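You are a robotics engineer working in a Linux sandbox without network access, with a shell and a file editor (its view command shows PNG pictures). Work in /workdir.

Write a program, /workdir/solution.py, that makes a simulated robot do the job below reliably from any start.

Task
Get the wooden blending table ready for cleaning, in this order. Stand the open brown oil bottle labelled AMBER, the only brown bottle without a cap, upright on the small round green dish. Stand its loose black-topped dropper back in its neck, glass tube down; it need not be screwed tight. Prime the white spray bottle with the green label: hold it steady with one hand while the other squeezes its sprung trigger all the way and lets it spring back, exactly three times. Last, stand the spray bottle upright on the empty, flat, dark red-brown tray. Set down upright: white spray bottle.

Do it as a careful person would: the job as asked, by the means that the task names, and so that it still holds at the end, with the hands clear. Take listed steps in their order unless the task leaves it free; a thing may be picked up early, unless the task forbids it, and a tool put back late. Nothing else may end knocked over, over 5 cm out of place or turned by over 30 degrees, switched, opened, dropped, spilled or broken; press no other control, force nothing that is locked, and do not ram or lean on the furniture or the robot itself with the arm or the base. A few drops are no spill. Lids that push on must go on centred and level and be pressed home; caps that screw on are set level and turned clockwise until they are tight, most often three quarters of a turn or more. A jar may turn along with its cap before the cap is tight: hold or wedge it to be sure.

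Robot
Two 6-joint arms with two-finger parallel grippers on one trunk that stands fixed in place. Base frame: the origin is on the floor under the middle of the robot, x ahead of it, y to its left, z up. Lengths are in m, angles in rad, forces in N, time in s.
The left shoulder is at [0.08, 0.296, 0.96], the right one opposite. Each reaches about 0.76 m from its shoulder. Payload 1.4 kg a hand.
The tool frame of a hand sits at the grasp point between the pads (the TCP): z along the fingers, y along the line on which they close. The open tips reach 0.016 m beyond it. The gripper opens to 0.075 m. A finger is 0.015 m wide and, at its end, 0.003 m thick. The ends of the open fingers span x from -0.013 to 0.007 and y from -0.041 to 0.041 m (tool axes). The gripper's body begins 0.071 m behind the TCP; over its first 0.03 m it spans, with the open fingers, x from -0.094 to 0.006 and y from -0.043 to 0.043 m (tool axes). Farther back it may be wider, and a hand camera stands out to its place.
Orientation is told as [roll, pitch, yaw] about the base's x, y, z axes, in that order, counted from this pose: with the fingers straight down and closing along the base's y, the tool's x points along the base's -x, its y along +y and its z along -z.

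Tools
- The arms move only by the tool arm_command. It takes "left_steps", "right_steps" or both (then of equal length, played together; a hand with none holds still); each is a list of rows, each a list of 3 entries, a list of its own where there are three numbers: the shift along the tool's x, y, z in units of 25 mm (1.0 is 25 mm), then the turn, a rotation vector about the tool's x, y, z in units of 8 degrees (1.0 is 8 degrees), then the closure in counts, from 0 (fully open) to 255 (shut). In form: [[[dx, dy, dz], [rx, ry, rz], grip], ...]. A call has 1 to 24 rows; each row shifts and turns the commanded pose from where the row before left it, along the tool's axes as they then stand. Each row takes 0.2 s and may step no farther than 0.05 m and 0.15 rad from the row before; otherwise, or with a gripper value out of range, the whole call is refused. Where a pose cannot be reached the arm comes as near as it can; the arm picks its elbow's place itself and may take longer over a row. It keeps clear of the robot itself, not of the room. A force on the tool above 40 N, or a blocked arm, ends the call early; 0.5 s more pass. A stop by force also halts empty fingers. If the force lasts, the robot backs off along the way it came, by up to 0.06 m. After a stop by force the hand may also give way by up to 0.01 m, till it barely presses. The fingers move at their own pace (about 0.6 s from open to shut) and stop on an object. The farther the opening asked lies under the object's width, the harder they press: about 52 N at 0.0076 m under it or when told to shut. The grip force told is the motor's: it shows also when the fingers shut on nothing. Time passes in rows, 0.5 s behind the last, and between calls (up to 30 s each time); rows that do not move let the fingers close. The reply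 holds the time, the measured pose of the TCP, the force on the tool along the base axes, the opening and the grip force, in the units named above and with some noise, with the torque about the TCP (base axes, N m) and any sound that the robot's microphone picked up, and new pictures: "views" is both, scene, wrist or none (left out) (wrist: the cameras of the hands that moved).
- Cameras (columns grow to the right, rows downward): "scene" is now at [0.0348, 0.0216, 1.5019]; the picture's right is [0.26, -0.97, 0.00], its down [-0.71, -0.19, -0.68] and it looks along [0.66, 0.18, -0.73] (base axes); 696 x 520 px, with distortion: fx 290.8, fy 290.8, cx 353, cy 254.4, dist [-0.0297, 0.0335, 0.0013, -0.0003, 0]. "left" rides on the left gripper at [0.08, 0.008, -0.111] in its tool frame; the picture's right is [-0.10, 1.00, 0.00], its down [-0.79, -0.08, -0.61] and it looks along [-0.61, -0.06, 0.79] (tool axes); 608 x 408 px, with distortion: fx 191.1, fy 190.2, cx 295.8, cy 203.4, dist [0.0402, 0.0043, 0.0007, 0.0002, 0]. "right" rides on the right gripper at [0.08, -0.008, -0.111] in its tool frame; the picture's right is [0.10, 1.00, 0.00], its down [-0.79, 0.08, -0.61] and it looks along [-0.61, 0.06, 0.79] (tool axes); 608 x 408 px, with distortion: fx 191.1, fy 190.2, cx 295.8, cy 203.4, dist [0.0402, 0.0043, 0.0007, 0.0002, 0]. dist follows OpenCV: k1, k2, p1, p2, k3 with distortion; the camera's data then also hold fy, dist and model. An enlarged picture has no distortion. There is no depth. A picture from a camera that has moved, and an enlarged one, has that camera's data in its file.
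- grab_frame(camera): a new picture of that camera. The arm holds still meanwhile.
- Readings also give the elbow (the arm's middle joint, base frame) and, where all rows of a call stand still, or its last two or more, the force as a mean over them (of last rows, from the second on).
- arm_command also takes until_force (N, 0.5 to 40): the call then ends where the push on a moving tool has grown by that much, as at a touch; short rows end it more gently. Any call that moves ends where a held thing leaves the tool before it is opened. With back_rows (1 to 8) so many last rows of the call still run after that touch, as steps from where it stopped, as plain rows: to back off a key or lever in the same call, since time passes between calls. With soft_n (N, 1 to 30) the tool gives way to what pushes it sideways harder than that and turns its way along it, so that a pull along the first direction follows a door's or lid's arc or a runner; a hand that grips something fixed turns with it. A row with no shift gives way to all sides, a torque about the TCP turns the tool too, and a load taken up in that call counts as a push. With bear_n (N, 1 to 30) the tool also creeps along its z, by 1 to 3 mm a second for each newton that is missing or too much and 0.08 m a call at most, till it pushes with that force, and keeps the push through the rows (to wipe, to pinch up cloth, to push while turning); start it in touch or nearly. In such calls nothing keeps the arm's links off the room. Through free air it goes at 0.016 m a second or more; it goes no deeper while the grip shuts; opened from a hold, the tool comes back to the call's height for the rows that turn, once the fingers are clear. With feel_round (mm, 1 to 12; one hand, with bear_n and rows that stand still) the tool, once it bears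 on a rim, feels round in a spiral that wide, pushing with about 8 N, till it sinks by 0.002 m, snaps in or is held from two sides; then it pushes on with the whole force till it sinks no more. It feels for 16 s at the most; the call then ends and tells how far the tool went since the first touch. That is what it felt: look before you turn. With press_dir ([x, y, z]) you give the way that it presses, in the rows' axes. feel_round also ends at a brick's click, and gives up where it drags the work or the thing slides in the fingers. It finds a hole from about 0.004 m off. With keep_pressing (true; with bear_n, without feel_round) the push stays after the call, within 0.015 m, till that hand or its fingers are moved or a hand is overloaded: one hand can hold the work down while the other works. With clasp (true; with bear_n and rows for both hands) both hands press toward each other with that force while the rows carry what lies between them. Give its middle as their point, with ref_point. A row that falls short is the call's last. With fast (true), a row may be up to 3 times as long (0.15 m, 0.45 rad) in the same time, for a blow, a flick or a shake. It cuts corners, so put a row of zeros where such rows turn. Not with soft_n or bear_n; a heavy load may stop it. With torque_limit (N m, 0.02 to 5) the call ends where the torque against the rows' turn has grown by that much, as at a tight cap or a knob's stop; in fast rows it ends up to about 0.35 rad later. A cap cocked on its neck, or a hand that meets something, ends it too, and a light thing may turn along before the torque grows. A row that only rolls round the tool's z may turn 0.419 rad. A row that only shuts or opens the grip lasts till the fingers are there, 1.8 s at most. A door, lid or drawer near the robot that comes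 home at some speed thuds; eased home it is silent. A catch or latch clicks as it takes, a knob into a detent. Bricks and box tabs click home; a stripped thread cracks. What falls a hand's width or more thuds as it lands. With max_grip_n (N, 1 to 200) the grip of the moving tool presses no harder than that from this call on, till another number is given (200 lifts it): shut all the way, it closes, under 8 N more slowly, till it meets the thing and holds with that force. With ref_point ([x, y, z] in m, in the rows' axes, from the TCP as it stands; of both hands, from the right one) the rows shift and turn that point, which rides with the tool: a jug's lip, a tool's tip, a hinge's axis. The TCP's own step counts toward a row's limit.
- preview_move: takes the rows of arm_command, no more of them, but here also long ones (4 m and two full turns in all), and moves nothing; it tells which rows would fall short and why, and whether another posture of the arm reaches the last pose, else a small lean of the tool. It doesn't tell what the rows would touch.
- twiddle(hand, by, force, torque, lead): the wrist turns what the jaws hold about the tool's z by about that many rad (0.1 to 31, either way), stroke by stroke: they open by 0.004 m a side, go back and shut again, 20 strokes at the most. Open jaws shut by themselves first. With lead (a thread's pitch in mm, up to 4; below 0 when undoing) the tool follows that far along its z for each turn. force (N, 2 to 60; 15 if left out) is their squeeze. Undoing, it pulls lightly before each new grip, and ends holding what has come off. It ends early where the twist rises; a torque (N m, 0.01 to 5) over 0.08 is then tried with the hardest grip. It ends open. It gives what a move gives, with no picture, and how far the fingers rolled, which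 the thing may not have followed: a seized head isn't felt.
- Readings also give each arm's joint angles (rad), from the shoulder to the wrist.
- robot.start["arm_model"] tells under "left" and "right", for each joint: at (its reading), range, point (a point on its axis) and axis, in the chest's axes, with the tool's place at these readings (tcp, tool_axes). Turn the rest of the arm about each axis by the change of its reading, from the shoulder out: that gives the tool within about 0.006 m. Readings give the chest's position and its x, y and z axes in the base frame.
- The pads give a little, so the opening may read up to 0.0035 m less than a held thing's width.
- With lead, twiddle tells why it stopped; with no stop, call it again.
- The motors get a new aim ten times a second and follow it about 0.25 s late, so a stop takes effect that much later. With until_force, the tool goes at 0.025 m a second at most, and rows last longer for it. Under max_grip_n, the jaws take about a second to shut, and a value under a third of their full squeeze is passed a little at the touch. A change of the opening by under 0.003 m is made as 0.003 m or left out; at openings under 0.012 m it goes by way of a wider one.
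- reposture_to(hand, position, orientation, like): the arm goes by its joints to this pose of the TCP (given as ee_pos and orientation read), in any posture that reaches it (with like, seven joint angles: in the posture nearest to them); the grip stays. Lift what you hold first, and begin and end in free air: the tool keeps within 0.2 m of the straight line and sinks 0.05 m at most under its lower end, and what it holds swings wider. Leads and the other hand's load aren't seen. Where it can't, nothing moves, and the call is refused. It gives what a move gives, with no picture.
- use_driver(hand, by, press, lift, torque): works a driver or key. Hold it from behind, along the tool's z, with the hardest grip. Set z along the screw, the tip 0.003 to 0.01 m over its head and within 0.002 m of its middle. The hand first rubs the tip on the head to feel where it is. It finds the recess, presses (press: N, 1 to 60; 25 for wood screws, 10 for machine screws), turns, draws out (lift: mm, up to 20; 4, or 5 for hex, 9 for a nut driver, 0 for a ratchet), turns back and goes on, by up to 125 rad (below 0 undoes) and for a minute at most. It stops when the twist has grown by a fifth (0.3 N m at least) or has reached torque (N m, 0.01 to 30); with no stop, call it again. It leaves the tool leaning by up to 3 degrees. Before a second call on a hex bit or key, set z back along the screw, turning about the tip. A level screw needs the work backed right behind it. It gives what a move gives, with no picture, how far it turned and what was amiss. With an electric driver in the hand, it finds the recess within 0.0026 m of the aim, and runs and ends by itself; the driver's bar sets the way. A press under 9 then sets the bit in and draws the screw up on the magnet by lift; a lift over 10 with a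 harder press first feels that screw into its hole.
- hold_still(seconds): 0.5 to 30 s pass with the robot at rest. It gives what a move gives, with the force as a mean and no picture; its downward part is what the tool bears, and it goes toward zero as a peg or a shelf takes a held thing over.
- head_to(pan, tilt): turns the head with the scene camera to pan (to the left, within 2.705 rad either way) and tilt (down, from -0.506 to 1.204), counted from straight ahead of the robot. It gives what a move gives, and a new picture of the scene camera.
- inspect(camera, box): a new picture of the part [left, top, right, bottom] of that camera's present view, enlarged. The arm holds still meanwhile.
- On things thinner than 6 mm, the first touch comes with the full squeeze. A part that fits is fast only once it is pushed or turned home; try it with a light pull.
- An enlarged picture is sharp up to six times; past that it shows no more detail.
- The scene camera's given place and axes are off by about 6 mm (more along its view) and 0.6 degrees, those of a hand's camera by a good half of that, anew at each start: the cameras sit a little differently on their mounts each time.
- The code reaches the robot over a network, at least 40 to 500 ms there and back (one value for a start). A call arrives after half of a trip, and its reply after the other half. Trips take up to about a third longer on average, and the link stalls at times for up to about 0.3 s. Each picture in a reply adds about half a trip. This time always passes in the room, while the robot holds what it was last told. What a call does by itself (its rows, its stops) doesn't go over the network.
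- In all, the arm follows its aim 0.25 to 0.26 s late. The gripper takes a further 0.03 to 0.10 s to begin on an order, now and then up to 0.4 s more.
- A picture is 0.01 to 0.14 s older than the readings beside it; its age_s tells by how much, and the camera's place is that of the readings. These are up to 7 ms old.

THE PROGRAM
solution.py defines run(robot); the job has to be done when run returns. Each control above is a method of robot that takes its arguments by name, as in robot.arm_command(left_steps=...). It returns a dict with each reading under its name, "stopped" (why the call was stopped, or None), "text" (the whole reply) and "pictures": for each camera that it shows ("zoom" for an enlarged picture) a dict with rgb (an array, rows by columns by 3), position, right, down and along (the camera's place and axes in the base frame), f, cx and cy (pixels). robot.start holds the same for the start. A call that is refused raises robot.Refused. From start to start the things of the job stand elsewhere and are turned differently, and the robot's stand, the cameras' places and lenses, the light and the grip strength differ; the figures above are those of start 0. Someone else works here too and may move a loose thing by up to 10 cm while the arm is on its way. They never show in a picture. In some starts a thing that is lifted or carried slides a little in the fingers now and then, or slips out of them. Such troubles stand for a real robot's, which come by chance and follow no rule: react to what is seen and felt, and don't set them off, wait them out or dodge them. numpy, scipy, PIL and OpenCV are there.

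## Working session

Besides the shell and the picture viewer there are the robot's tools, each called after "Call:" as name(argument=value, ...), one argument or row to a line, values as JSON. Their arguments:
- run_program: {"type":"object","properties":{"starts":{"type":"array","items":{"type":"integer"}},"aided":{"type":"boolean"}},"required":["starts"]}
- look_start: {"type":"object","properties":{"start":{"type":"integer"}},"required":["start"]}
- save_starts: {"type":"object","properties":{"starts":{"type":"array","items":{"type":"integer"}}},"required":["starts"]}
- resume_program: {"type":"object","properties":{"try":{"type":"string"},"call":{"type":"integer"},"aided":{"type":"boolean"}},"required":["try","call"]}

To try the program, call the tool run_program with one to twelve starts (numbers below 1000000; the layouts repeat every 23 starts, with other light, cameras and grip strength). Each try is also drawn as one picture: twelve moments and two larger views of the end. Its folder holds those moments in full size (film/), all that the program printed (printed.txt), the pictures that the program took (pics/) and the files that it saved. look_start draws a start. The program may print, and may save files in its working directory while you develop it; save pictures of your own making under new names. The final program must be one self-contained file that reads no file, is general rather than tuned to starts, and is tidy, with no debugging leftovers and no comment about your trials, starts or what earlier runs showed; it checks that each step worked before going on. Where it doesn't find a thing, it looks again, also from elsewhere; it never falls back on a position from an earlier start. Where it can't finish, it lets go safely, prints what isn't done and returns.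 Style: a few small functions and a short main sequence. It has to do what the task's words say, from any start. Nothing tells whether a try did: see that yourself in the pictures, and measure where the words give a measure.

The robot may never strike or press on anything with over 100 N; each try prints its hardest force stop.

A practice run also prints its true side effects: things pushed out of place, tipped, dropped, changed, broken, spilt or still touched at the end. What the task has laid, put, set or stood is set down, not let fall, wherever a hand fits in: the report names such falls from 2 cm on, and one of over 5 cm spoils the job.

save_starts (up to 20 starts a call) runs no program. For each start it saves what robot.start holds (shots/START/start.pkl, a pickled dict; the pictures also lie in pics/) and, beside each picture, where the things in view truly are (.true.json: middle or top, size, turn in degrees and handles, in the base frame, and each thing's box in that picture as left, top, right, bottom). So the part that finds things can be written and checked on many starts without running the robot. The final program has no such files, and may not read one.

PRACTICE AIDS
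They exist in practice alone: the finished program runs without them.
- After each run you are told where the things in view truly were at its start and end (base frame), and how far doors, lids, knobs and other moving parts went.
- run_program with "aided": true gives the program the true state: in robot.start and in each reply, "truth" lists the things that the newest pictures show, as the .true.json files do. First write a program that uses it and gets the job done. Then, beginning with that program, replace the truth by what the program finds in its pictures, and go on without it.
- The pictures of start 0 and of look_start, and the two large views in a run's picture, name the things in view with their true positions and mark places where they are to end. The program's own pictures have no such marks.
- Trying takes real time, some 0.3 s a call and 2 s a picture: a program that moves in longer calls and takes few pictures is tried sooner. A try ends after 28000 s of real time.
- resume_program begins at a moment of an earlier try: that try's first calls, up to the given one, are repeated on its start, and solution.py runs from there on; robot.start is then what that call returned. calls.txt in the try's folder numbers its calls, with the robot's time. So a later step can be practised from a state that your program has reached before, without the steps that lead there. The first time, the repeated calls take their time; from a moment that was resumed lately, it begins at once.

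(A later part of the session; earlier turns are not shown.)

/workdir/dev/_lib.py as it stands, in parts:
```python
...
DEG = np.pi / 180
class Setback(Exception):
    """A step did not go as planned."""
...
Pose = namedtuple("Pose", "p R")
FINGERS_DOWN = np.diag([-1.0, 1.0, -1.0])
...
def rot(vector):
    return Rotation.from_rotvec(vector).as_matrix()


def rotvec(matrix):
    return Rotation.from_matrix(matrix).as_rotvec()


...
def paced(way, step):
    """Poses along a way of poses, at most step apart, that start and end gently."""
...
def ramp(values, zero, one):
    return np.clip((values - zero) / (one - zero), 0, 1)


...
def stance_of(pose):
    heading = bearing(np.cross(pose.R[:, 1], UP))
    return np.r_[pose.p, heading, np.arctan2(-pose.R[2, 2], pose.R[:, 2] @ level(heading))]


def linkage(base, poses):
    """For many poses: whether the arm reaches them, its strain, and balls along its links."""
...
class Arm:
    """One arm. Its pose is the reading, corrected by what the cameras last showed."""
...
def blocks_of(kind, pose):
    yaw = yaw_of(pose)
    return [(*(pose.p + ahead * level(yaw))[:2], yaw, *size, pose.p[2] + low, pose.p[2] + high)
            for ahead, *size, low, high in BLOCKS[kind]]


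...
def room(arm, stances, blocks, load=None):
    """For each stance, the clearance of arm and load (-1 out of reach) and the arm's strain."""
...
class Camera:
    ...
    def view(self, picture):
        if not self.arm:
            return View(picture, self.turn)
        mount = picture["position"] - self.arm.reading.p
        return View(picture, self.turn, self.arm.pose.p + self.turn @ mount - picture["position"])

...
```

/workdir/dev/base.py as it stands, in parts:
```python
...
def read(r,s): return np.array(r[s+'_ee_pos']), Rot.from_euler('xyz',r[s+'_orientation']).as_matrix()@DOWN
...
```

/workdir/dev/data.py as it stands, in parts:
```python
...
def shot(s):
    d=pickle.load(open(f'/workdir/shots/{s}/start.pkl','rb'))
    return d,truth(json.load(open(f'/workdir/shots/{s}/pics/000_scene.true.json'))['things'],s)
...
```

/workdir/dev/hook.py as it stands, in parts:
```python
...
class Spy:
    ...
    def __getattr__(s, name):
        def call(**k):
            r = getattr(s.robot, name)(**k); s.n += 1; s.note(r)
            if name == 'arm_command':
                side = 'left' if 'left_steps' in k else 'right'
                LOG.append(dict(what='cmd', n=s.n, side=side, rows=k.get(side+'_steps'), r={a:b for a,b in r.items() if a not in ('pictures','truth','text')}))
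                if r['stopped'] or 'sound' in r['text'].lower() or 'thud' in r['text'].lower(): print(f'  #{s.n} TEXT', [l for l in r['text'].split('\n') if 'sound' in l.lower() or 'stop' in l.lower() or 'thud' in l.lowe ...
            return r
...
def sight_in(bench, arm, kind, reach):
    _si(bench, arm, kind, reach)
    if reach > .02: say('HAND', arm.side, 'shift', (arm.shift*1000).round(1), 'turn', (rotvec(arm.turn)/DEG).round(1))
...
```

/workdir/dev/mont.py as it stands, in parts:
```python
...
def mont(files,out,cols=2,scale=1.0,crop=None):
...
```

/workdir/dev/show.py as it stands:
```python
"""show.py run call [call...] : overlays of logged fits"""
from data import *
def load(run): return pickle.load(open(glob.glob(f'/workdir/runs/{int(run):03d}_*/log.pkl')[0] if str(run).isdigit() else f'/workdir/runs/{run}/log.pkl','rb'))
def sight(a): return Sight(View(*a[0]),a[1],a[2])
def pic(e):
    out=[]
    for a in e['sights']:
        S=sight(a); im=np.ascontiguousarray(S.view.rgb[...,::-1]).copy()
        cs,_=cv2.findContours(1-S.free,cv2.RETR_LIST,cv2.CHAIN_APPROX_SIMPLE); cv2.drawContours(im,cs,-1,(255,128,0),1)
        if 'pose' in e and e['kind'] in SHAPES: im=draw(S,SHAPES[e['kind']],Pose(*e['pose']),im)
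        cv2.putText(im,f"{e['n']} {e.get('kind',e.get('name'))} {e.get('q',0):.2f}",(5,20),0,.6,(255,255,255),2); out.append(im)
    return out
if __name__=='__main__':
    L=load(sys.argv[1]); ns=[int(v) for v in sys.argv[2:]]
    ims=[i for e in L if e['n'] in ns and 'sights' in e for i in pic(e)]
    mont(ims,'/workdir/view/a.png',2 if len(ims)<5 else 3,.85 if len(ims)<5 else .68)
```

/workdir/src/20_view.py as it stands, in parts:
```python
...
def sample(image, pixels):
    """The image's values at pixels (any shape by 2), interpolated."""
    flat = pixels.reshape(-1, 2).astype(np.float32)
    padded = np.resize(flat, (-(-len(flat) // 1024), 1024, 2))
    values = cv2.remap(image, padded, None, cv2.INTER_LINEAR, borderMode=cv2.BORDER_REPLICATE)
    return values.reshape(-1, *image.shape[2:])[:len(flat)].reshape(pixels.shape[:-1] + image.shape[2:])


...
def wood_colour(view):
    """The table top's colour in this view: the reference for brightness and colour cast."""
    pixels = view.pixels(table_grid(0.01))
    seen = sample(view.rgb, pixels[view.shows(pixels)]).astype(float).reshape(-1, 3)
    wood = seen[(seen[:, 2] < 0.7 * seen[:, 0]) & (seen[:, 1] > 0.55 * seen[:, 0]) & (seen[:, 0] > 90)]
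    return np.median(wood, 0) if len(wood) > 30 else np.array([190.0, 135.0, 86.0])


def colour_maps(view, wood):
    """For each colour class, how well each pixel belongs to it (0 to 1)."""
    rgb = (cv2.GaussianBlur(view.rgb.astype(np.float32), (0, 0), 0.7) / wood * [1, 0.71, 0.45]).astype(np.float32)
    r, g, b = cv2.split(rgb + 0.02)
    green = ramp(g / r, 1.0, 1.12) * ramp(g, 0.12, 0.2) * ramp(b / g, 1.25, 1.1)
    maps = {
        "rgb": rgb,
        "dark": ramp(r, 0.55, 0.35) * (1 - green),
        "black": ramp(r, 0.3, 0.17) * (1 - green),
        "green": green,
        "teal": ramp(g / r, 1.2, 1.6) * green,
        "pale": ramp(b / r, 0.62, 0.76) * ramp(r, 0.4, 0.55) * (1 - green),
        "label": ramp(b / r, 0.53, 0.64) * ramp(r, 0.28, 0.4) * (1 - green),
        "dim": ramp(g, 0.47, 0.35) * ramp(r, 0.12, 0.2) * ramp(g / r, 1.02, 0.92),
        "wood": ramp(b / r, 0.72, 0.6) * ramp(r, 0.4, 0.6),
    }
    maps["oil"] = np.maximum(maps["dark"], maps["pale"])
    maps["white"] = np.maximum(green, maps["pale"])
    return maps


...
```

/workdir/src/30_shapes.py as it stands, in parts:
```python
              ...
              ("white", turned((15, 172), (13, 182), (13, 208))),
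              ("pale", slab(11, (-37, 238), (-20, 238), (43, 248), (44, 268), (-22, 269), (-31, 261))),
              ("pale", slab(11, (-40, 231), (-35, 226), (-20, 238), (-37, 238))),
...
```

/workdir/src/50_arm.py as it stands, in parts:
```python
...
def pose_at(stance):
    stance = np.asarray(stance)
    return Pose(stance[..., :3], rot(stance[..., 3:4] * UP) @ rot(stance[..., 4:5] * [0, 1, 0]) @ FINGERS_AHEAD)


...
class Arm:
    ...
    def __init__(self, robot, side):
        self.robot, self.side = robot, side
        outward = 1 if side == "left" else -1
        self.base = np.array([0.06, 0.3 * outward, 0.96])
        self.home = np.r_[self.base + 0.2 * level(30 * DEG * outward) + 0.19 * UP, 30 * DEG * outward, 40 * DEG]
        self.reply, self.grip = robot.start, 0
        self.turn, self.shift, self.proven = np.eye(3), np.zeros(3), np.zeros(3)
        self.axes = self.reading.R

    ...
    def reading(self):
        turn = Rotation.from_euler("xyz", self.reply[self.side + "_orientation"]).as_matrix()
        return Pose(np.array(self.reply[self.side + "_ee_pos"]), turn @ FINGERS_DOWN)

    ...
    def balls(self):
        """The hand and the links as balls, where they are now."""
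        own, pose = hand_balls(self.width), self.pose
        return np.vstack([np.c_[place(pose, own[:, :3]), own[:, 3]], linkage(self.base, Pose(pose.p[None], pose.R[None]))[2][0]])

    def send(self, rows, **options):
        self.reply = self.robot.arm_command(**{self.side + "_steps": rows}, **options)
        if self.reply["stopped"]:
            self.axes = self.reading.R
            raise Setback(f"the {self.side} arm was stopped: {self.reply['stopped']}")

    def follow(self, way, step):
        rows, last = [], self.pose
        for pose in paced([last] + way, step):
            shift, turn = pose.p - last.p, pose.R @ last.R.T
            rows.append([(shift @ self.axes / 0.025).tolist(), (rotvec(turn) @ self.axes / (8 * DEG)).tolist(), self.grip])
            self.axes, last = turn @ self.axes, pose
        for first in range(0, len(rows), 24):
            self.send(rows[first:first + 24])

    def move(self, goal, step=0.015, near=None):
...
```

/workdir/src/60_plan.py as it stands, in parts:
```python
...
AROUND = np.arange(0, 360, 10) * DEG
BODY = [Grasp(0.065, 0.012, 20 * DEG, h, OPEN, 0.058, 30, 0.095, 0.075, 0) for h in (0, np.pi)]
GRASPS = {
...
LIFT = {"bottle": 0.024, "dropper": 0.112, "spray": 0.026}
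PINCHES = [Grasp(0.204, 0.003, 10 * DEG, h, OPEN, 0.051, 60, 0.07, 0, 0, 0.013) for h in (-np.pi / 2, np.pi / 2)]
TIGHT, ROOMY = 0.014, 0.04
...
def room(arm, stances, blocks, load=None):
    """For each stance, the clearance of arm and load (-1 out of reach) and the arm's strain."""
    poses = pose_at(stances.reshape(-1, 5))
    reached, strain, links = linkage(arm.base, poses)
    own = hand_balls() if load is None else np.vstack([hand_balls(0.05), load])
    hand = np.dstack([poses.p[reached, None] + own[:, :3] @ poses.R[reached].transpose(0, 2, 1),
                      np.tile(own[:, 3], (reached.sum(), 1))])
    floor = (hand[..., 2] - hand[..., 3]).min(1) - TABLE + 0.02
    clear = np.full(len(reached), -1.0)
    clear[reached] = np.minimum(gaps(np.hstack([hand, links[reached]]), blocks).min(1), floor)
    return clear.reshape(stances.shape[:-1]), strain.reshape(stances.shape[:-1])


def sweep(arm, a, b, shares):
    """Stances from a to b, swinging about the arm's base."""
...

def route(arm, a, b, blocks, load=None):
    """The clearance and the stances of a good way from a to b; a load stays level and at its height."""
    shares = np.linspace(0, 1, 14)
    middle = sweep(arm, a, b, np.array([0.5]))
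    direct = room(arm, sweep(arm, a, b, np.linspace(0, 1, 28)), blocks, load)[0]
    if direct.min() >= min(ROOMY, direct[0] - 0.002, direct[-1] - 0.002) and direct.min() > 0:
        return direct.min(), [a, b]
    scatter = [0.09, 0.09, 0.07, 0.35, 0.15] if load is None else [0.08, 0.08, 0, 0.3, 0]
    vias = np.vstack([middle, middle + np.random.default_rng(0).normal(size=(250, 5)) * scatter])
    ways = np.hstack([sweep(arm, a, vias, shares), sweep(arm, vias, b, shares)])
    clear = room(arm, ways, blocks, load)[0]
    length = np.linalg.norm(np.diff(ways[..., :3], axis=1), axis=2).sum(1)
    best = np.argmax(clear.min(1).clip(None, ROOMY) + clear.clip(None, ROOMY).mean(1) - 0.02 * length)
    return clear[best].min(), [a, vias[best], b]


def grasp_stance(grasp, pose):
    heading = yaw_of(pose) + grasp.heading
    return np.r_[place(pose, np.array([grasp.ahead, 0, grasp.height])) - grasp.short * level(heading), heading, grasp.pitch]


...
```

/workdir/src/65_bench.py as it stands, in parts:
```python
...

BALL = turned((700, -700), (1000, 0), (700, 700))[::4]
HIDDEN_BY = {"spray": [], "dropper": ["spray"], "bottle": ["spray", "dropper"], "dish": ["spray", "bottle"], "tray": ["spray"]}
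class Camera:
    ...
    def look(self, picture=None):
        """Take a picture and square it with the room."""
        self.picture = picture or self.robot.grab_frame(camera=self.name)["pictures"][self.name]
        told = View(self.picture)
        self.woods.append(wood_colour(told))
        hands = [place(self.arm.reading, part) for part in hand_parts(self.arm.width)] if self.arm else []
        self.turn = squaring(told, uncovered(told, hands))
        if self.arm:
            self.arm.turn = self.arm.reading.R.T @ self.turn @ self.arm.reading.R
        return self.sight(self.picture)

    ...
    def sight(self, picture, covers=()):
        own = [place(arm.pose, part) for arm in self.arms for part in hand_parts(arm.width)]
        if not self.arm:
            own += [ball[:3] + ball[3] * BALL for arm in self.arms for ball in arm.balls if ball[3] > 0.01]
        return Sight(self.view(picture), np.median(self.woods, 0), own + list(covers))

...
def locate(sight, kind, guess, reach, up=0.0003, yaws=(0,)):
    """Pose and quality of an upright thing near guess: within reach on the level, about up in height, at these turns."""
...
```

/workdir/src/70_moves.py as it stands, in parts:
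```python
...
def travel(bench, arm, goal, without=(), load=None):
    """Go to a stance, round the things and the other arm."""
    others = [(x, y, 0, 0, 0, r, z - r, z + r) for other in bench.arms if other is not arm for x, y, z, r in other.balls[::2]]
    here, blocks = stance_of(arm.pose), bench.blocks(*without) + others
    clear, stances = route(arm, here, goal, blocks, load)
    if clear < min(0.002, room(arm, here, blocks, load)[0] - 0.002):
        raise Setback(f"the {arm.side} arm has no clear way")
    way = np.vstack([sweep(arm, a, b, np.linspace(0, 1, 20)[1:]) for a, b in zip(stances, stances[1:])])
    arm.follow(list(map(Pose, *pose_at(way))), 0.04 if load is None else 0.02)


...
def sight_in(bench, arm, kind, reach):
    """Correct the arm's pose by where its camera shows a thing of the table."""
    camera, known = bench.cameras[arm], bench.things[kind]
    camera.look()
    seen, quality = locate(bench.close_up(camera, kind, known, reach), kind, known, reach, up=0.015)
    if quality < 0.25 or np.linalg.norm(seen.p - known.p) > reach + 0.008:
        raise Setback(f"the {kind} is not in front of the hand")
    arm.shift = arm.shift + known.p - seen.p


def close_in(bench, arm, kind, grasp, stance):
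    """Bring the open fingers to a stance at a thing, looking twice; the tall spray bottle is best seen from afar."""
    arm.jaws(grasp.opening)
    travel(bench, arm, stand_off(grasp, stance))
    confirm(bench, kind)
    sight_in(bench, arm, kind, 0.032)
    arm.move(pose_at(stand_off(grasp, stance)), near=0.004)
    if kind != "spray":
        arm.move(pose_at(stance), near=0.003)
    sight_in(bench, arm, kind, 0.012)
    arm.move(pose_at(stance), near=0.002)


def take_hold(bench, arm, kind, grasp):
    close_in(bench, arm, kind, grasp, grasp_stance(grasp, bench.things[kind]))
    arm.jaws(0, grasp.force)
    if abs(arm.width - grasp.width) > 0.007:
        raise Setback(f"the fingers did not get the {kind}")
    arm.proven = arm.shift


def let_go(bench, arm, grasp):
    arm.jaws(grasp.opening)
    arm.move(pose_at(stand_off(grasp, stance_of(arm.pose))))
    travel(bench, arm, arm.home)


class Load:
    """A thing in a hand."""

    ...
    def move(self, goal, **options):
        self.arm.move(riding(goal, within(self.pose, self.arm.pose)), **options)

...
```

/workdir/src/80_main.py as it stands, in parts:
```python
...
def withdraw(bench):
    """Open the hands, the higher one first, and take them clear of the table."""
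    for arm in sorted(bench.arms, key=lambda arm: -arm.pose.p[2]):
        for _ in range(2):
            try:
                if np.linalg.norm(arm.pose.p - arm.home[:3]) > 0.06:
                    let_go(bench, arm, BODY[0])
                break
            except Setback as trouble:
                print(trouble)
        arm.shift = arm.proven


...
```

View /workdir/view/a.png

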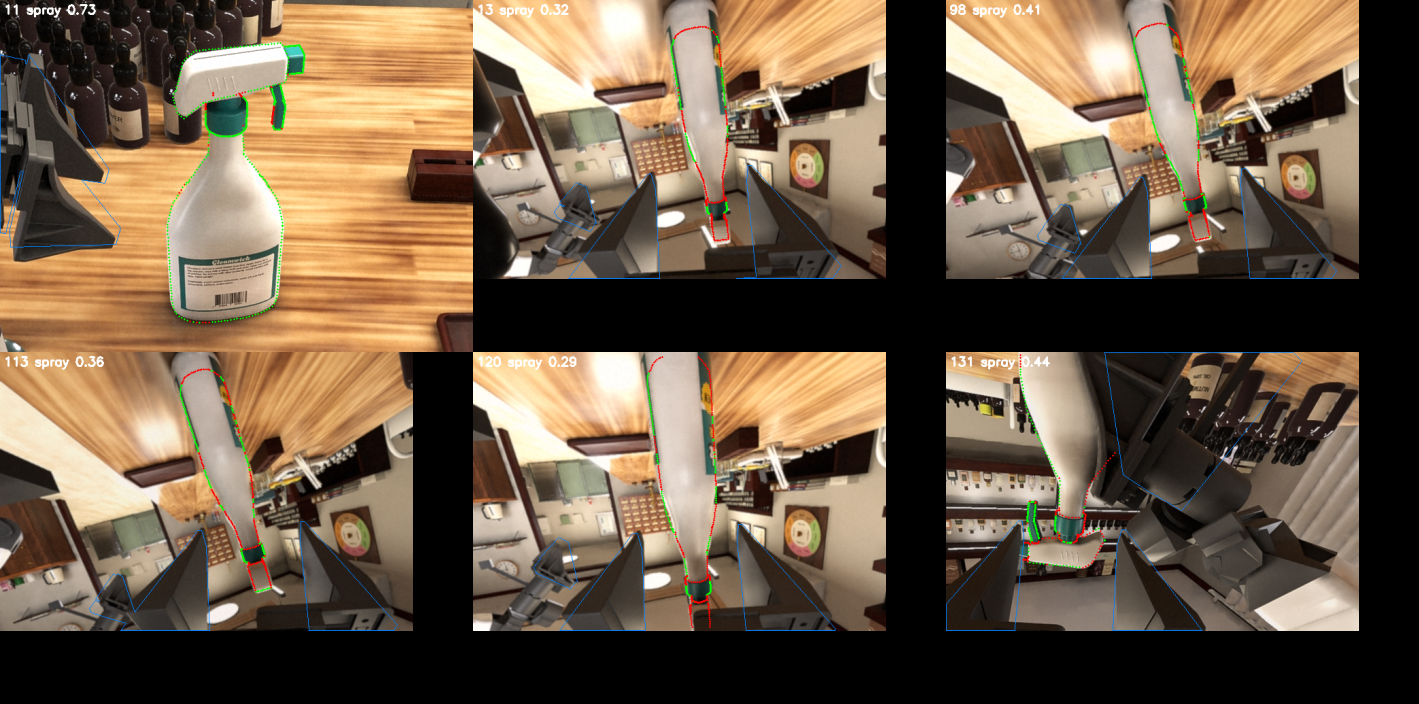

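View /workdir/runs/017_start11/film.png

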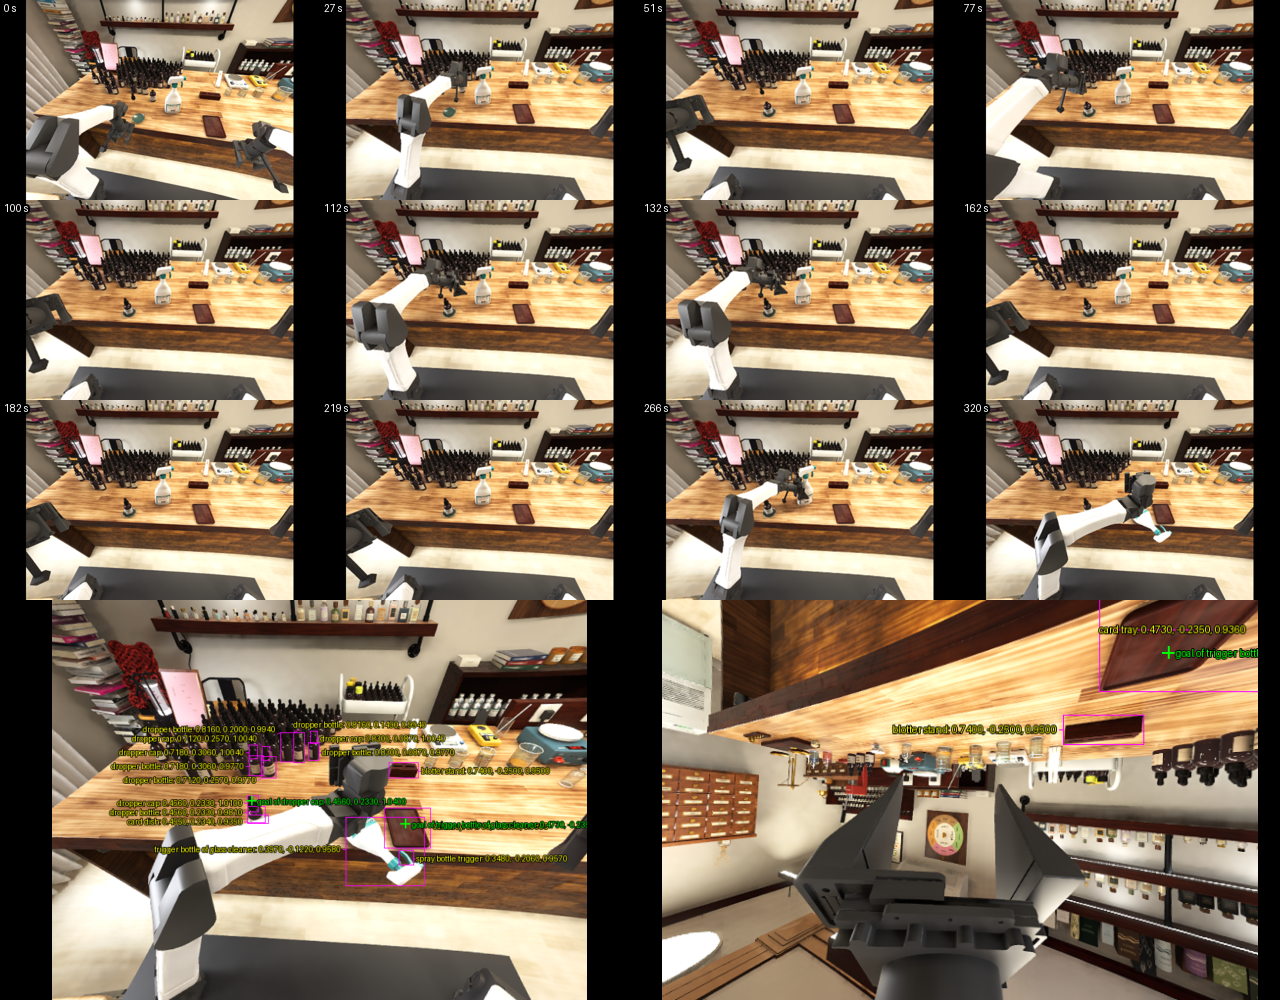

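```bash
cd /workdir/dev; cat > v4.py <<'E'
from show import *
for e in load(sys.argv[1]):
    if e['what']=='cmd' and int(sys.argv[2])<=e['n']<=int(sys.argv[3]):
        r=e['r']; s=e['side']; R=Rotation.from_euler('xyz',r[s+'_orientation']).as_matrix()@FINGERS_DOWN; st=stance_of(Pose(np.array(r[s+'_ee_pos']),R))
        print(e['n'],s,len(e['rows']),f"t{r['time_s']:.1f}",st[:3],(st[3:]/DEG).round(1),'F',r[s+'_force'],'w',r[s+'_width'],r['stopped'],np.array(r[s+'_joint angles']))
E
python v4.py 17 121 168; tail -8 ../runs/017_start11/calls.txt; ls ../runs/017_start11/pics | tail -3
```

```text
121 left 12 t259.7 [0.581 0.013 1.01 ] [-75.7  20.6] F [-10.9, 3.0, -1.1] w 0.075 None [ 0.297  0.768  0.     1.026  0.421  0.627 -0.483]
122 left 2 t260.8 [0.583 0.009 1.01 ] [-75.5  19. ] F [5.4, 1.1, 5.4] w 0.075 None [ 0.3    0.744  0.     1.101  0.311  0.63  -0.466]
123 left 2 t261.8 [0.582 0.009 1.004] [-74.1  19.9] F [9.3, 0.4, 5.8] w 0.075 None [ 0.309  0.724  0.     1.145  0.284  0.667 -0.461]
124 left 2 t262.8 [0.575 0.009 0.995] [-74.5  21.5] F [-0.5, 3.0, 3.3] w 0.075 None [ 0.314  0.726  0.     1.15   0.326  0.668 -0.471]
125 left 1 t263.6 [0.57  0.008 0.994] [-75.3  21.6] F [-0.7, 2.6, 3.2] w 0.075 None [ 0.316  0.726  0.     1.15   0.346  0.653 -0.476]
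126 left 1 t265.2 [0.568 0.006 0.993] [-75.6  21.6] F [1.7, 3.1, 4.1] w 0.0603 None [ 0.318  0.726  0.     1.154  0.346  0.649 -0.471]
127 right 1 t266.0 [ 0.233 -0.4    1.15 ] [-29.6  40.3] F [-1.0, 0.1, -0.4] w 0.075 None [-0.527 -0.658  0.     1.728  1.203  1.564 -0.007]
128 right 20 t270.6 [ 0.491 -0.013  1.133] [14.1 10.1] F [-2.2, -3.7, -0.6] w 0.075 None [ 0.728  0.115  0.     1.702 -0.047  2.046  0.087]
132 right 2 t272.4 [ 0.501 -0.021  1.135] [13.5 10.3] F [-0.2, -0.1, -0.3] w 0.075 None [ 0.695  0.124  0.     1.686 -0.038  2.019  0.094]
135 right 8 t275.9 [ 0.561 -0.005  1.136] [15.1 11.7] F [-9.8, -5.2, -1.8] w 0.075 None [0.625 0.354 0.    1.374 0.063 1.922 0.084]
136 right 1 t276.7 [ 0.568 -0.004  1.134] [14.8 10.7] F [-5.8, -0.9, 0.6] w 0.075 None [0.621 0.374 0.    1.37  0.026 1.925 0.079]
137 right 1 t277.5 [ 0.568 -0.004  1.134] [14.7 10.7] F [-8.3, -2.5, 2.0] w 0.075 None [0.621 0.374 0.    1.37  0.026 1.927 0.079]
138 right 1 t278.3 [ 0.573 -0.009  1.129] [13.6 10.9] F [-9.3, -2.9, -0.7] w 0.075 None [0.611 0.382 0.    1.374 0.019 1.937 0.077]
139 right 1 t279.1 [ 0.573 -0.009  1.13 ] [13.6 10.9] F [-3.6, -1.0, 0.5] w 0.075 None [0.613 0.382 0.    1.374 0.019 1.939 0.077]
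140 right 1 t280.6 [ 0.571 -0.004  1.129] [13.2 10.8] F [-4.3, 1.2, 0.3] w 0.0485 None [0.621 0.382 0.    1.379 0.012 1.946 0.112]
142 right 1 t281.8 [ 0.574 -0.013  1.128] [12.4 10.8] F [-3.0, -0.3, 0.6] w 0.075 None [0.611 0.382 0.    1.379 0.012 1.958 0.087]
144 right 1 t283.5 [ 0.571 -0.005  1.127] [12.9 10.9] F [-5.1, 1.9, 1.0] w 0.0483 None [0.621 0.382 0.    1.381 0.012 1.953 0.117]
146 right 1 t284.6 [ 0.575 -0.013  1.127] [12.3 10.9] F [-4.4, -0.4, 1.0] w 0.075 None [0.609 0.382 0.    1.381 0.014 1.957 0.089]
148 right 1 t286.3 [ 0.571 -0.004  1.127] [12.8 11. ] F [-5.3, 0.9, -0.2] w 0.0483 None [0.621 0.384 0.    1.381 0.012 1.955 0.115]
150 right 1 t287.5 [ 0.575 -0.013  1.127] [12.1 10.9] F [-4.2, -0.6, 0.2] w 0.075 None [0.609 0.384 0.    1.381 0.014 1.957 0.096]
152 right 1 t288.4 [ 0.575 -0.013  1.127] [12.1 11. ] F [-4.5, -1.1, 0.8] w 0.075 None [0.609 0.384 0.    1.381 0.014 1.957 0.094]
153 right 8 t290.6 [ 0.515 -0.032  1.12 ] [11.2 11.1] F [4.5, 3.1, 1.9] w 0.075 None [ 0.667  0.159  0.     1.691 -0.063  2.032  0.091]
154 right 20 t295.2 [ 0.241 -0.415  1.151] [-31.4  39.8] F [1.2, 1.8, -2.4] w 0.075 None [-0.595 -0.618  0.     1.721  1.162  1.529 -0.026]
155 left 1 t296.2 [0.566 0.004 0.989] [-76.1  21.6] F [-0.6, 1.7, 2.7] w 0.075 None [ 0.323  0.728  0.     1.166  0.335  0.644 -0.478]
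156 left 13 t299.5 [0.521 0.086 1.035] [-76.5  23.6] F [-0.5, -1.0, -2.5] w 0.075 None [ 0.18   0.52   0.     1.253  0.691  0.539 -0.679]
157 left 23 t305.2 [0.221 0.359 1.129] [31.5 30. ] F [1.8, -1.4, 3.6] w 0.075 None [-0.527 -0.967  0.     2.007  1.052  1.456  0.243]
164 left 1 t310.5 [0.22  0.358 1.128] [31.2 30.7] F [0.5, -1.3, 0.9] w 0.0559 None [-0.513 -0.967  0.     2.007  1.063  1.464  0.241]
165 left 24 t316.3 [0.64  0.176 1.149] [3.5 5.6] F [9.2, -2.2, 2.8] w 0.0559 None [ 0.312  0.37   0.     1.401 -0.096  1.946  0.007]
166 left 12 t319.4 [ 0.506 -0.025  1.155] [12.8  1. ] F [-3.3, 5.2, -1.4] w 0.0559 None [ 0.904  0.447  0.     1.333 -0.168  2.698  0.04 ]
262 307.6 s inspect
263 308.0 s inspect
264 308.3 s inspect
265 310.5 s arm_command
266 316.3 s arm_command
267 319.4 s arm_command
268 319.5 s inspect
269 319.6 s grab_frame
300_zoom.png
301_left.json
301_left.png
```

```bash
cd /workdir/dev; cat > v5.py <<'E'
from show import *
ims=[]
for run,n in ((17,13),(17,131),(16,184)):
  for e in load(run):
    if e['n']==n and e.get('kind')=='spray':
        S=sight(e['sights'][0]); print(e['sights'][0][1], S.view.size, S.view.focal)
        c=(slice(0,408),slice(120,460))
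        g=lambda m: cv2.cvtColor((255*m[c]).astype(np.uint8),cv2.COLOR_GRAY2BGR)
        r,gg,b=cv2.split(S.maps['rgb']+.02)
        ims+=[S.view.rgb[c][...,::-1].copy(),g(S.maps['white']),g(ramp(b/r,.4,1.1)),g(S.maps['teal'])]
mont(ims,'/workdir/view/a.png',4,1)
d,_=shot(11)
for j in d['arm_model']['left']['joints'] if 'joints' in d['arm_model']['left'] else d['arm_model']['left']: print(j)
E
python v5.py
```

```text
[231. 177. 121.] [608 410] [277.9 277.9]
[162.5 127.   86. ] [608 410] [285.4 285.4]
[223.5 170.  113.5] [608 410] [320.5 320.5]
at
range
point
axis
slides
tcp
tool_axes
```

View /workdir/view/a.png

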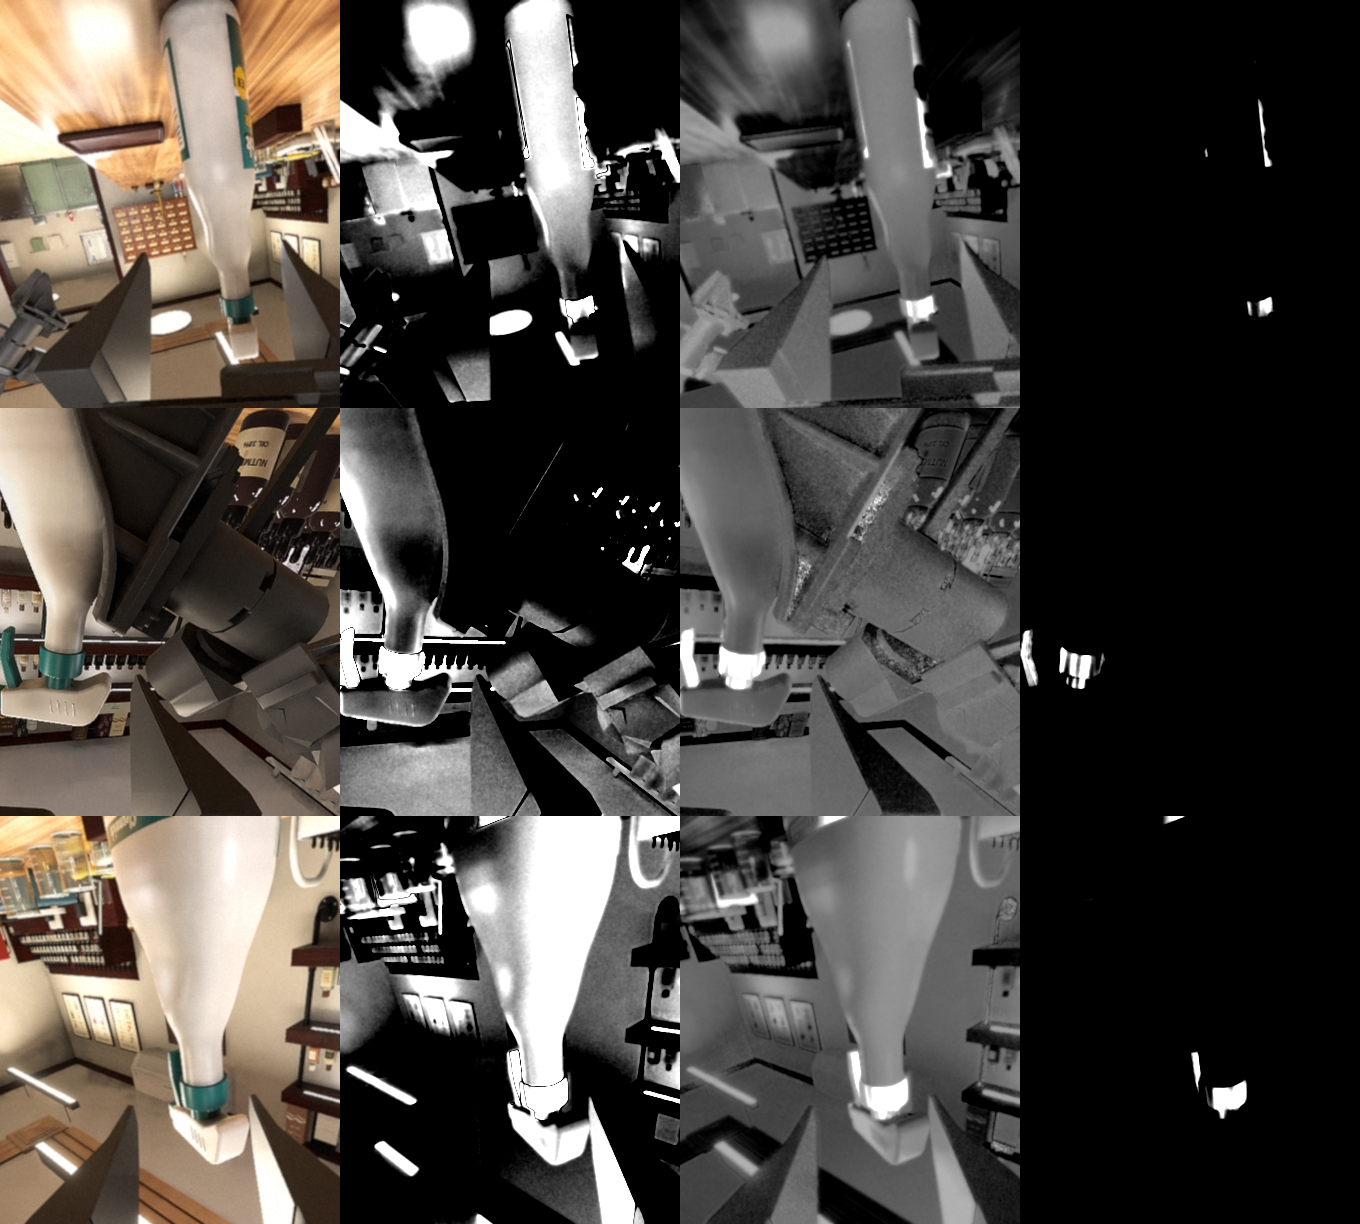

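```bash
cd /workdir/dev; cat > v6.py <<'E'
from show import *
d,_=shot(11); M=d['arm_model']['left']; print(np.array(M['range']).T); print(M['at'])
class R: start=d
L=load(17); st=[e for e in L if e['what']=='state'][-2]; arm=Arm(R,'left')
blocks=st['clutter']+[b for k,p in st['things'].items() for b in blocks_of(k,Pose(*p))]
C={e['n']:e for e in L if e['what']=='cmd'}
for n0,ns in ((156,[157]),(164,[165,166])):
    arm.reply=C[n0]['r']; P=arm.reading; out=[]
    for n in ns:
        for sh,tu,_ in C[n]['rows']:
            P=Pose(P.p+P.R@np.array(sh)*.025,P.R@rot(np.array(tu)*8*DEG)); out.append(P)
    for P in out[::3]+out[-1:]:
        s=stance_of(P); ok,strain,_=linkage(arm.base,Pose(P.p[None],P.R[None])); print(s[:3],(s[3:]/DEG).round(),ok,strain,room(arm,s,blocks)[0].round(3))
    print()
E
python v6.py
```

```text
[[-2.583 -1.536  0.     0.035 -1.536  0.035 -2.059]
 [ 3.019  2.059  0.     3.054  1.536  3.107  2.059]]
[0.00471, 0.13474, 0.0, 2.05809, 0.95958, 1.56731, -0.00524]
[0.52  0.088 1.036] [-76.  24.] [ True] [1.05] -0.006
[0.507 0.111 1.06 ] [-69.  23.] [ True] [0.897] -0.022
[0.473 0.16  1.113] [-53.  21.] [ True] [0.634] 0.043
[0.422 0.213 1.18 ] [-32.  19.] [ True] [0.298] 0.099
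[0.36  0.258 1.25 ] [-10.  17.] [ True] [0.033] 0.183
[0.303 0.311 1.221] [ 9. 22.] [ True] [0.] 0.183
[0.253 0.344 1.16 ] [23. 28.] [ True] [0.] 0.188
[0.225 0.354 1.126] [31. 32.] [False] [0.] -1.0
[0.223 0.355 1.124] [32. 32.] [False] [0.] -1.0

[0.221 0.358 1.128] [31. 31.] [False] [0.008] -1.0
[0.231 0.363 1.128] [31. 30.] [False] [0.024] -1.0
[0.269 0.378 1.13 ] [29. 28.] [ True] [0.048] 0.18
[0.351 0.401 1.134] [22. 23.] [ True] [0.002] 0.146
[0.453 0.411 1.138] [14. 18.] [ True] [0.003] 0.13
[0.566 0.4   1.143] [ 5. 13.] [ True] [0.021] 0.109
[0.671 0.362 1.147] [-3.  8.] [ True] [0.037] 0.075
[0.658 0.247 1.154] [1. 6.] [ True] [0.023] 0.047
[0.625 0.145 1.156] [5. 4.] [ True] [0.237] 0.015
[0.582 0.064 1.157] [8. 3.] [ True] [0.598] -0.009
[0.54  0.008 1.156] [11.  1.] [ True] [0.975] -0.016
[ 0.512 -0.022  1.156] [13.  1.] [ True] [1.236] 0.02
[ 0.506 -0.028  1.156] [13.  1.] [ True] [1.292] 0.024
```

```bash
cd /workdir/dev; cat > v7.py <<'E'
from show import *
L=load(sys.argv[1]); P={}; last={}
for e in L:
    if e['what']!='cmd': continue
    r=e['r']; s=e['side']; R=Rotation.from_euler('xyz',r[s+'_orientation']).as_matrix()@FINGERS_DOWN; p=np.array(r[s+'_ee_pos'])
    if s not in P: P[s]=Pose(p,R); last[s]=0; continue
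    way=[]
    for sh,tu,_ in e['rows']: P[s]=Pose(P[s].p+P[s].R@np.array(sh)*.025,P[s].R@rot(np.array(tu)*8*DEG)); way.append(P[s])
    d=rotvec(P[s].R@R.T)/DEG
    if np.linalg.norm(d-last[s])>float(sys.argv[2]): print(e['n'],s,len(e['rows']),'cmd-read',((P[s].p-p)*1000).round(),d.round(1),np.array(r[s+'_joint angles']).round(2))
    last[s]=d
E
python v7.py 17 2.5; echo; python v7.py 16 2.5 | head -20
```

```text
100 left 13 cmd-read [-38. 158. 127.] [-2.2  9.6 -2.6] [-0.02  0.73  0.    0.4   1.52  0.51 -1.03]
122 left 2 cmd-read [-75. 146. 107.] [-0.  11.1 -2.2] [ 0.3   0.74  0.    1.1   0.31  0.63 -0.47]
123 left 2 cmd-read [-85. 144. 102.] [ 0.1 13.5 -3.3] [ 0.31  0.72  0.    1.14  0.28  0.67 -0.46]
156 left 13 cmd-read [-60. 156. 144.] [-2.   8.2 -2.7] [ 0.18  0.52  0.    1.25  0.69  0.54 -0.68]

136 left 9 cmd-read [-13.  11. -27.] [1.7 5.2 1.2] [ 0.28  0.66  0.    1.31  0.32  0.57 -0.63]
137 left 24 cmd-read [-6. -2. -6.] [-0.9  1.3 -0.1] [-0.17 -0.68  0.    1.89  1.14  1.78  0.35]
```

```bash
cd /workdir; python - <<'E'
def sub(f,*pairs):
    s=open(f).read()
    for a,b in zip(pairs[::2],pairs[1::2]):
        assert a in s,(f,a); s=s.replace(a,b)
    open(f,'w').write(s)
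def cut(f,a,b,new):
    s=open(f).read(); i=s.index(a); j=s.index(b,i) if b else len(s); open(f,'w').write(s[:i]+new+s[j:])
open('dev/ed.py','w').write('''def sub(f,*pairs):
    f='/workdir/'+f; s=open(f).read()
    for a,b in zip(pairs[::2],pairs[1::2]):
        assert a in s,(f,a); s=s.replace(a,b)
    open(f,'w').write(s)
def cut(f,a,b,new):
    f='/workdir/'+f; s=open(f).read(); i=s.index(a); j=s.index(b,i) if b else len(s); open(f,'w').write(s[:i]+new+s[j:])
''')
sub('src/20_view.py',
 'padded = np.resize(flat, (-(-len(flat) // 1024), 1024, 2))','padded = np.resize(flat, (len(flat) // 1024 + 1, 1024, 2))',
 '''"teal": ramp(g / r, 1.2, 1.6) * green,''','''"teal": ramp(g / r, 0.95, 1.15) * ramp(g, 0.07, 0.13) * ramp(b / r, 0.8, 1.0),''',
 '''        "wood": ramp(b / r, 0.72, 0.6) * ramp(r, 0.4, 0.6),\n''','',
 '''maps["white"] = np.maximum(green, maps["pale"])''','''maps["white"] = ramp(b / r, 0.55, 0.68) * ramp(g, 0.12, 0.25)''',
 '''    """The table top's colour in this view: the reference for brightness and colour cast."""''','''    """The table top's colour in this view, in a list that is empty if it isn't shown: the reference for all colours."""''',
 'return np.median(wood, 0) if len(wood) > 30 else np.array([190.0, 135.0, 86.0])','return [np.median(wood, 0)] if len(wood) > 30 else []')
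sub('src/30_shapes.py','("pale", slab','("white", slab')
sub('src/65_bench.py','self.woods.append(wood_colour(told))','self.woods += wood_colour(told)','np.median(self.woods, 0)','np.median(self.woods or [WOOD], 0)',
 'BALL = turned','WOOD = (190, 135, 86)\nBALL = turned')
sub('src/50_arm.py',
 'self.turn, self.shift, self.proven = np.eye(3), np.zeros(3), np.zeros(3)','self.turn, self.shift, self.shifts = np.eye(3), np.zeros(3), []',
 '''        if self.reply["stopped"]:
            self.axes = self.reading.R
''','''        if np.linalg.norm(rotvec(self.axes @ self.reading.R.T)) > 4 * DEG:  # the command was cut short
            self.axes = self.reading.R
        if self.reply["stopped"]:
''',
 '''        rows, last = [], self.pose
        for pose in paced([last] + way, step):
            shift, turn = pose.p - last.p, pose.R @ last.R.T
            rows.append([(shift @ self.axes / 0.025).tolist(), (rotvec(turn) @ self.axes / (8 * DEG)).tolist(), self.grip])
            self.axes, last = turn @ self.axes, pose
        for first in range(0, len(rows), 24):
            self.send(rows[first:first + 24])
''','''        poses = [self.pose] + paced([self.pose] + way, step)
        for first in range(0, len(poses) - 1, 24):
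            rows = []
            for last, pose in zip(poses[first:], poses[first + 1:first + 25]):
                shift, turn = pose.p - last.p, pose.R @ last.R.T
                rows.append([(shift @ self.axes / 0.025).tolist(), (rotvec(turn) @ self.axes / (8 * DEG)).tolist(), self.grip])
                self.axes = turn @ self.axes
            self.send(rows)
''',
 'linkage(self.base, Pose(pose.p[None]','linkage(self.base + self.shift, Pose(pose.p[None]')
sub('src/60_plan.py','linkage(arm.base, poses)','linkage(arm.base + arm.shift, poses)','OPEN, 0.058, 30, 0.095, 0.075, 0)','OPEN, 0.058, 30, 0.095, 0.05, 0)','0.051, 60,','0.049, 60,')
cut('src/60_plan.py','def route(','def grasp_stance','''def route(arm, a, b, blocks, load=None):
    """The clearance and the stances of a roomy, short way from a to b; a load stays level and at its height."""
    direct = room(arm, sweep(arm, a, b, np.linspace(0.05, 1, 40)), blocks, load)[0].min()
    if direct > ROOMY:
        return direct, [a, b]
    shares, luck = np.linspace(0, 1, 20), np.random.default_rng(0)
    scatter = np.linspace(0, 1.4, 250)[:, None] * ([0.09, 0.09, 0.07, 0.35, 0.15] if load is None else [0.08, 0.08, 0, 0.3, 0])
    vias = sweep(arm, a, b, np.array([0.5])) + luck.normal(size=scatter.shape) * scatter
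    ways = np.hstack([sweep(arm, a, vias, shares), sweep(arm, vias, b, shares)])
    clear = room(arm, ways[:, 2:], blocks, load)[0]
    strides = np.linalg.norm(np.diff(ways[:, 1:], axis=1) * [1, 1, 1, 0.2, 0.2], axis=2)
    costs = (strides * (1 + 40 * np.exp(-clear.clip(-0.03) / 0.015))).sum(1) + 300 * (TIGHT - clear.min(1)).clip(0)
    return clear[costs.argmin()].min(), [a, vias[costs.argmin()], b]


''')
sub('src/70_moves.py',
'''    way = np.vstack([sweep(arm, a, b, np.linspace(0, 1, 20)[1:]) for a, b in zip(stances, stances[1:])])
    arm.follow(list(map(Pose, *pose_at(way))), 0.04 if load is None else 0.02)
''','''    for stance in stances[1:]:
        way = sweep(arm, stance_of(arm.pose), stance, np.linspace(0, 1, 20)[1:])
        arm.follow(list(map(Pose, *pose_at(way))), 0.04 if load is None else 0.02)
''',
'''    sight_in(bench, arm, kind, 0.012)
    arm.move(pose_at(stance), near=0.002)
''','''    sight_in(bench, arm, kind, 0.012)
    arm.shifts.append(arm.shift)
    arm.move(pose_at(stance), near=0.002)
    if np.linalg.norm(arm.pose.p - stance[:3]) > 0.009:
        raise Setback(f"the {arm.side} hand did not get to the {kind}")
''',
'    arm.proven = arm.shift\n','',
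'''    travel(bench, arm, arm.home)


class Load''','''    travel(bench, arm, arm.home)
    arm.shift = np.median(arm.shifts or [np.zeros(3)], 0)


class Load''',
'reach + 0.008','reach + 0.012')
sub('src/80_main.py','        arm.shift = arm.proven\n','')
sub('dev/hook.py',"r={a:b for a,b in r.items() if a not in ('pictures','truth','text')}","r={a:b for a,b in r.items() if a not in ('pictures','truth')}")
E
cd dev; python redo.py 17 spray 3 11 13 98 113 120 131 134 159; python redo.py 16 spray 112 184 203 223 >/dev/null; python redo.py 17 spray 3 11 13 98 113 120 131 134 159 > /dev/null
```

```text
3 q 0.78->0.78 [ -1.8 -11.   -0.1] [ -1.1 -10.9  -0.1] yaw -76.5 0.6s
11 q 0.73->0.78 [ 0.   0.1 -0.1] [ 0.8  0.2 -0.1] yaw -0.7 0.1s
13 q 0.32->0.41 [ 25.1 -39.6   6. ] [ 23.4 -30.8   4.4] yaw 0.0 0.4s
98 q 0.41->0.52 [ 20.9 -40.6   4. ] [ 18.7 -27.9   0.1] yaw 0.0 0.4s
113 q 0.36->0.47 [ 22.8 -32.2   0.4] [ 21.9 -28.   -0.9] yaw 0.0 0.4s
120 q 0.29->0.34 [-0.8  3.9  6.6] [-0.3  3.   8.3] yaw 0.0 0.4s
131 q 0.44->0.54 [ 12.2 -12.4   3.2] [ 12.  -12.4   3.7] yaw 0.0 0.4s
134 q 0.44->0.50 [ 0.5 -2.6 -1.9] [ 0.4 -2.4 -1.7] yaw 0.0 0.4s
159 q 0.77->0.73 [ -1.5 -13.8   0. ] [ -1.1 -13.8   0.1] yaw 10.0 0.6s
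```

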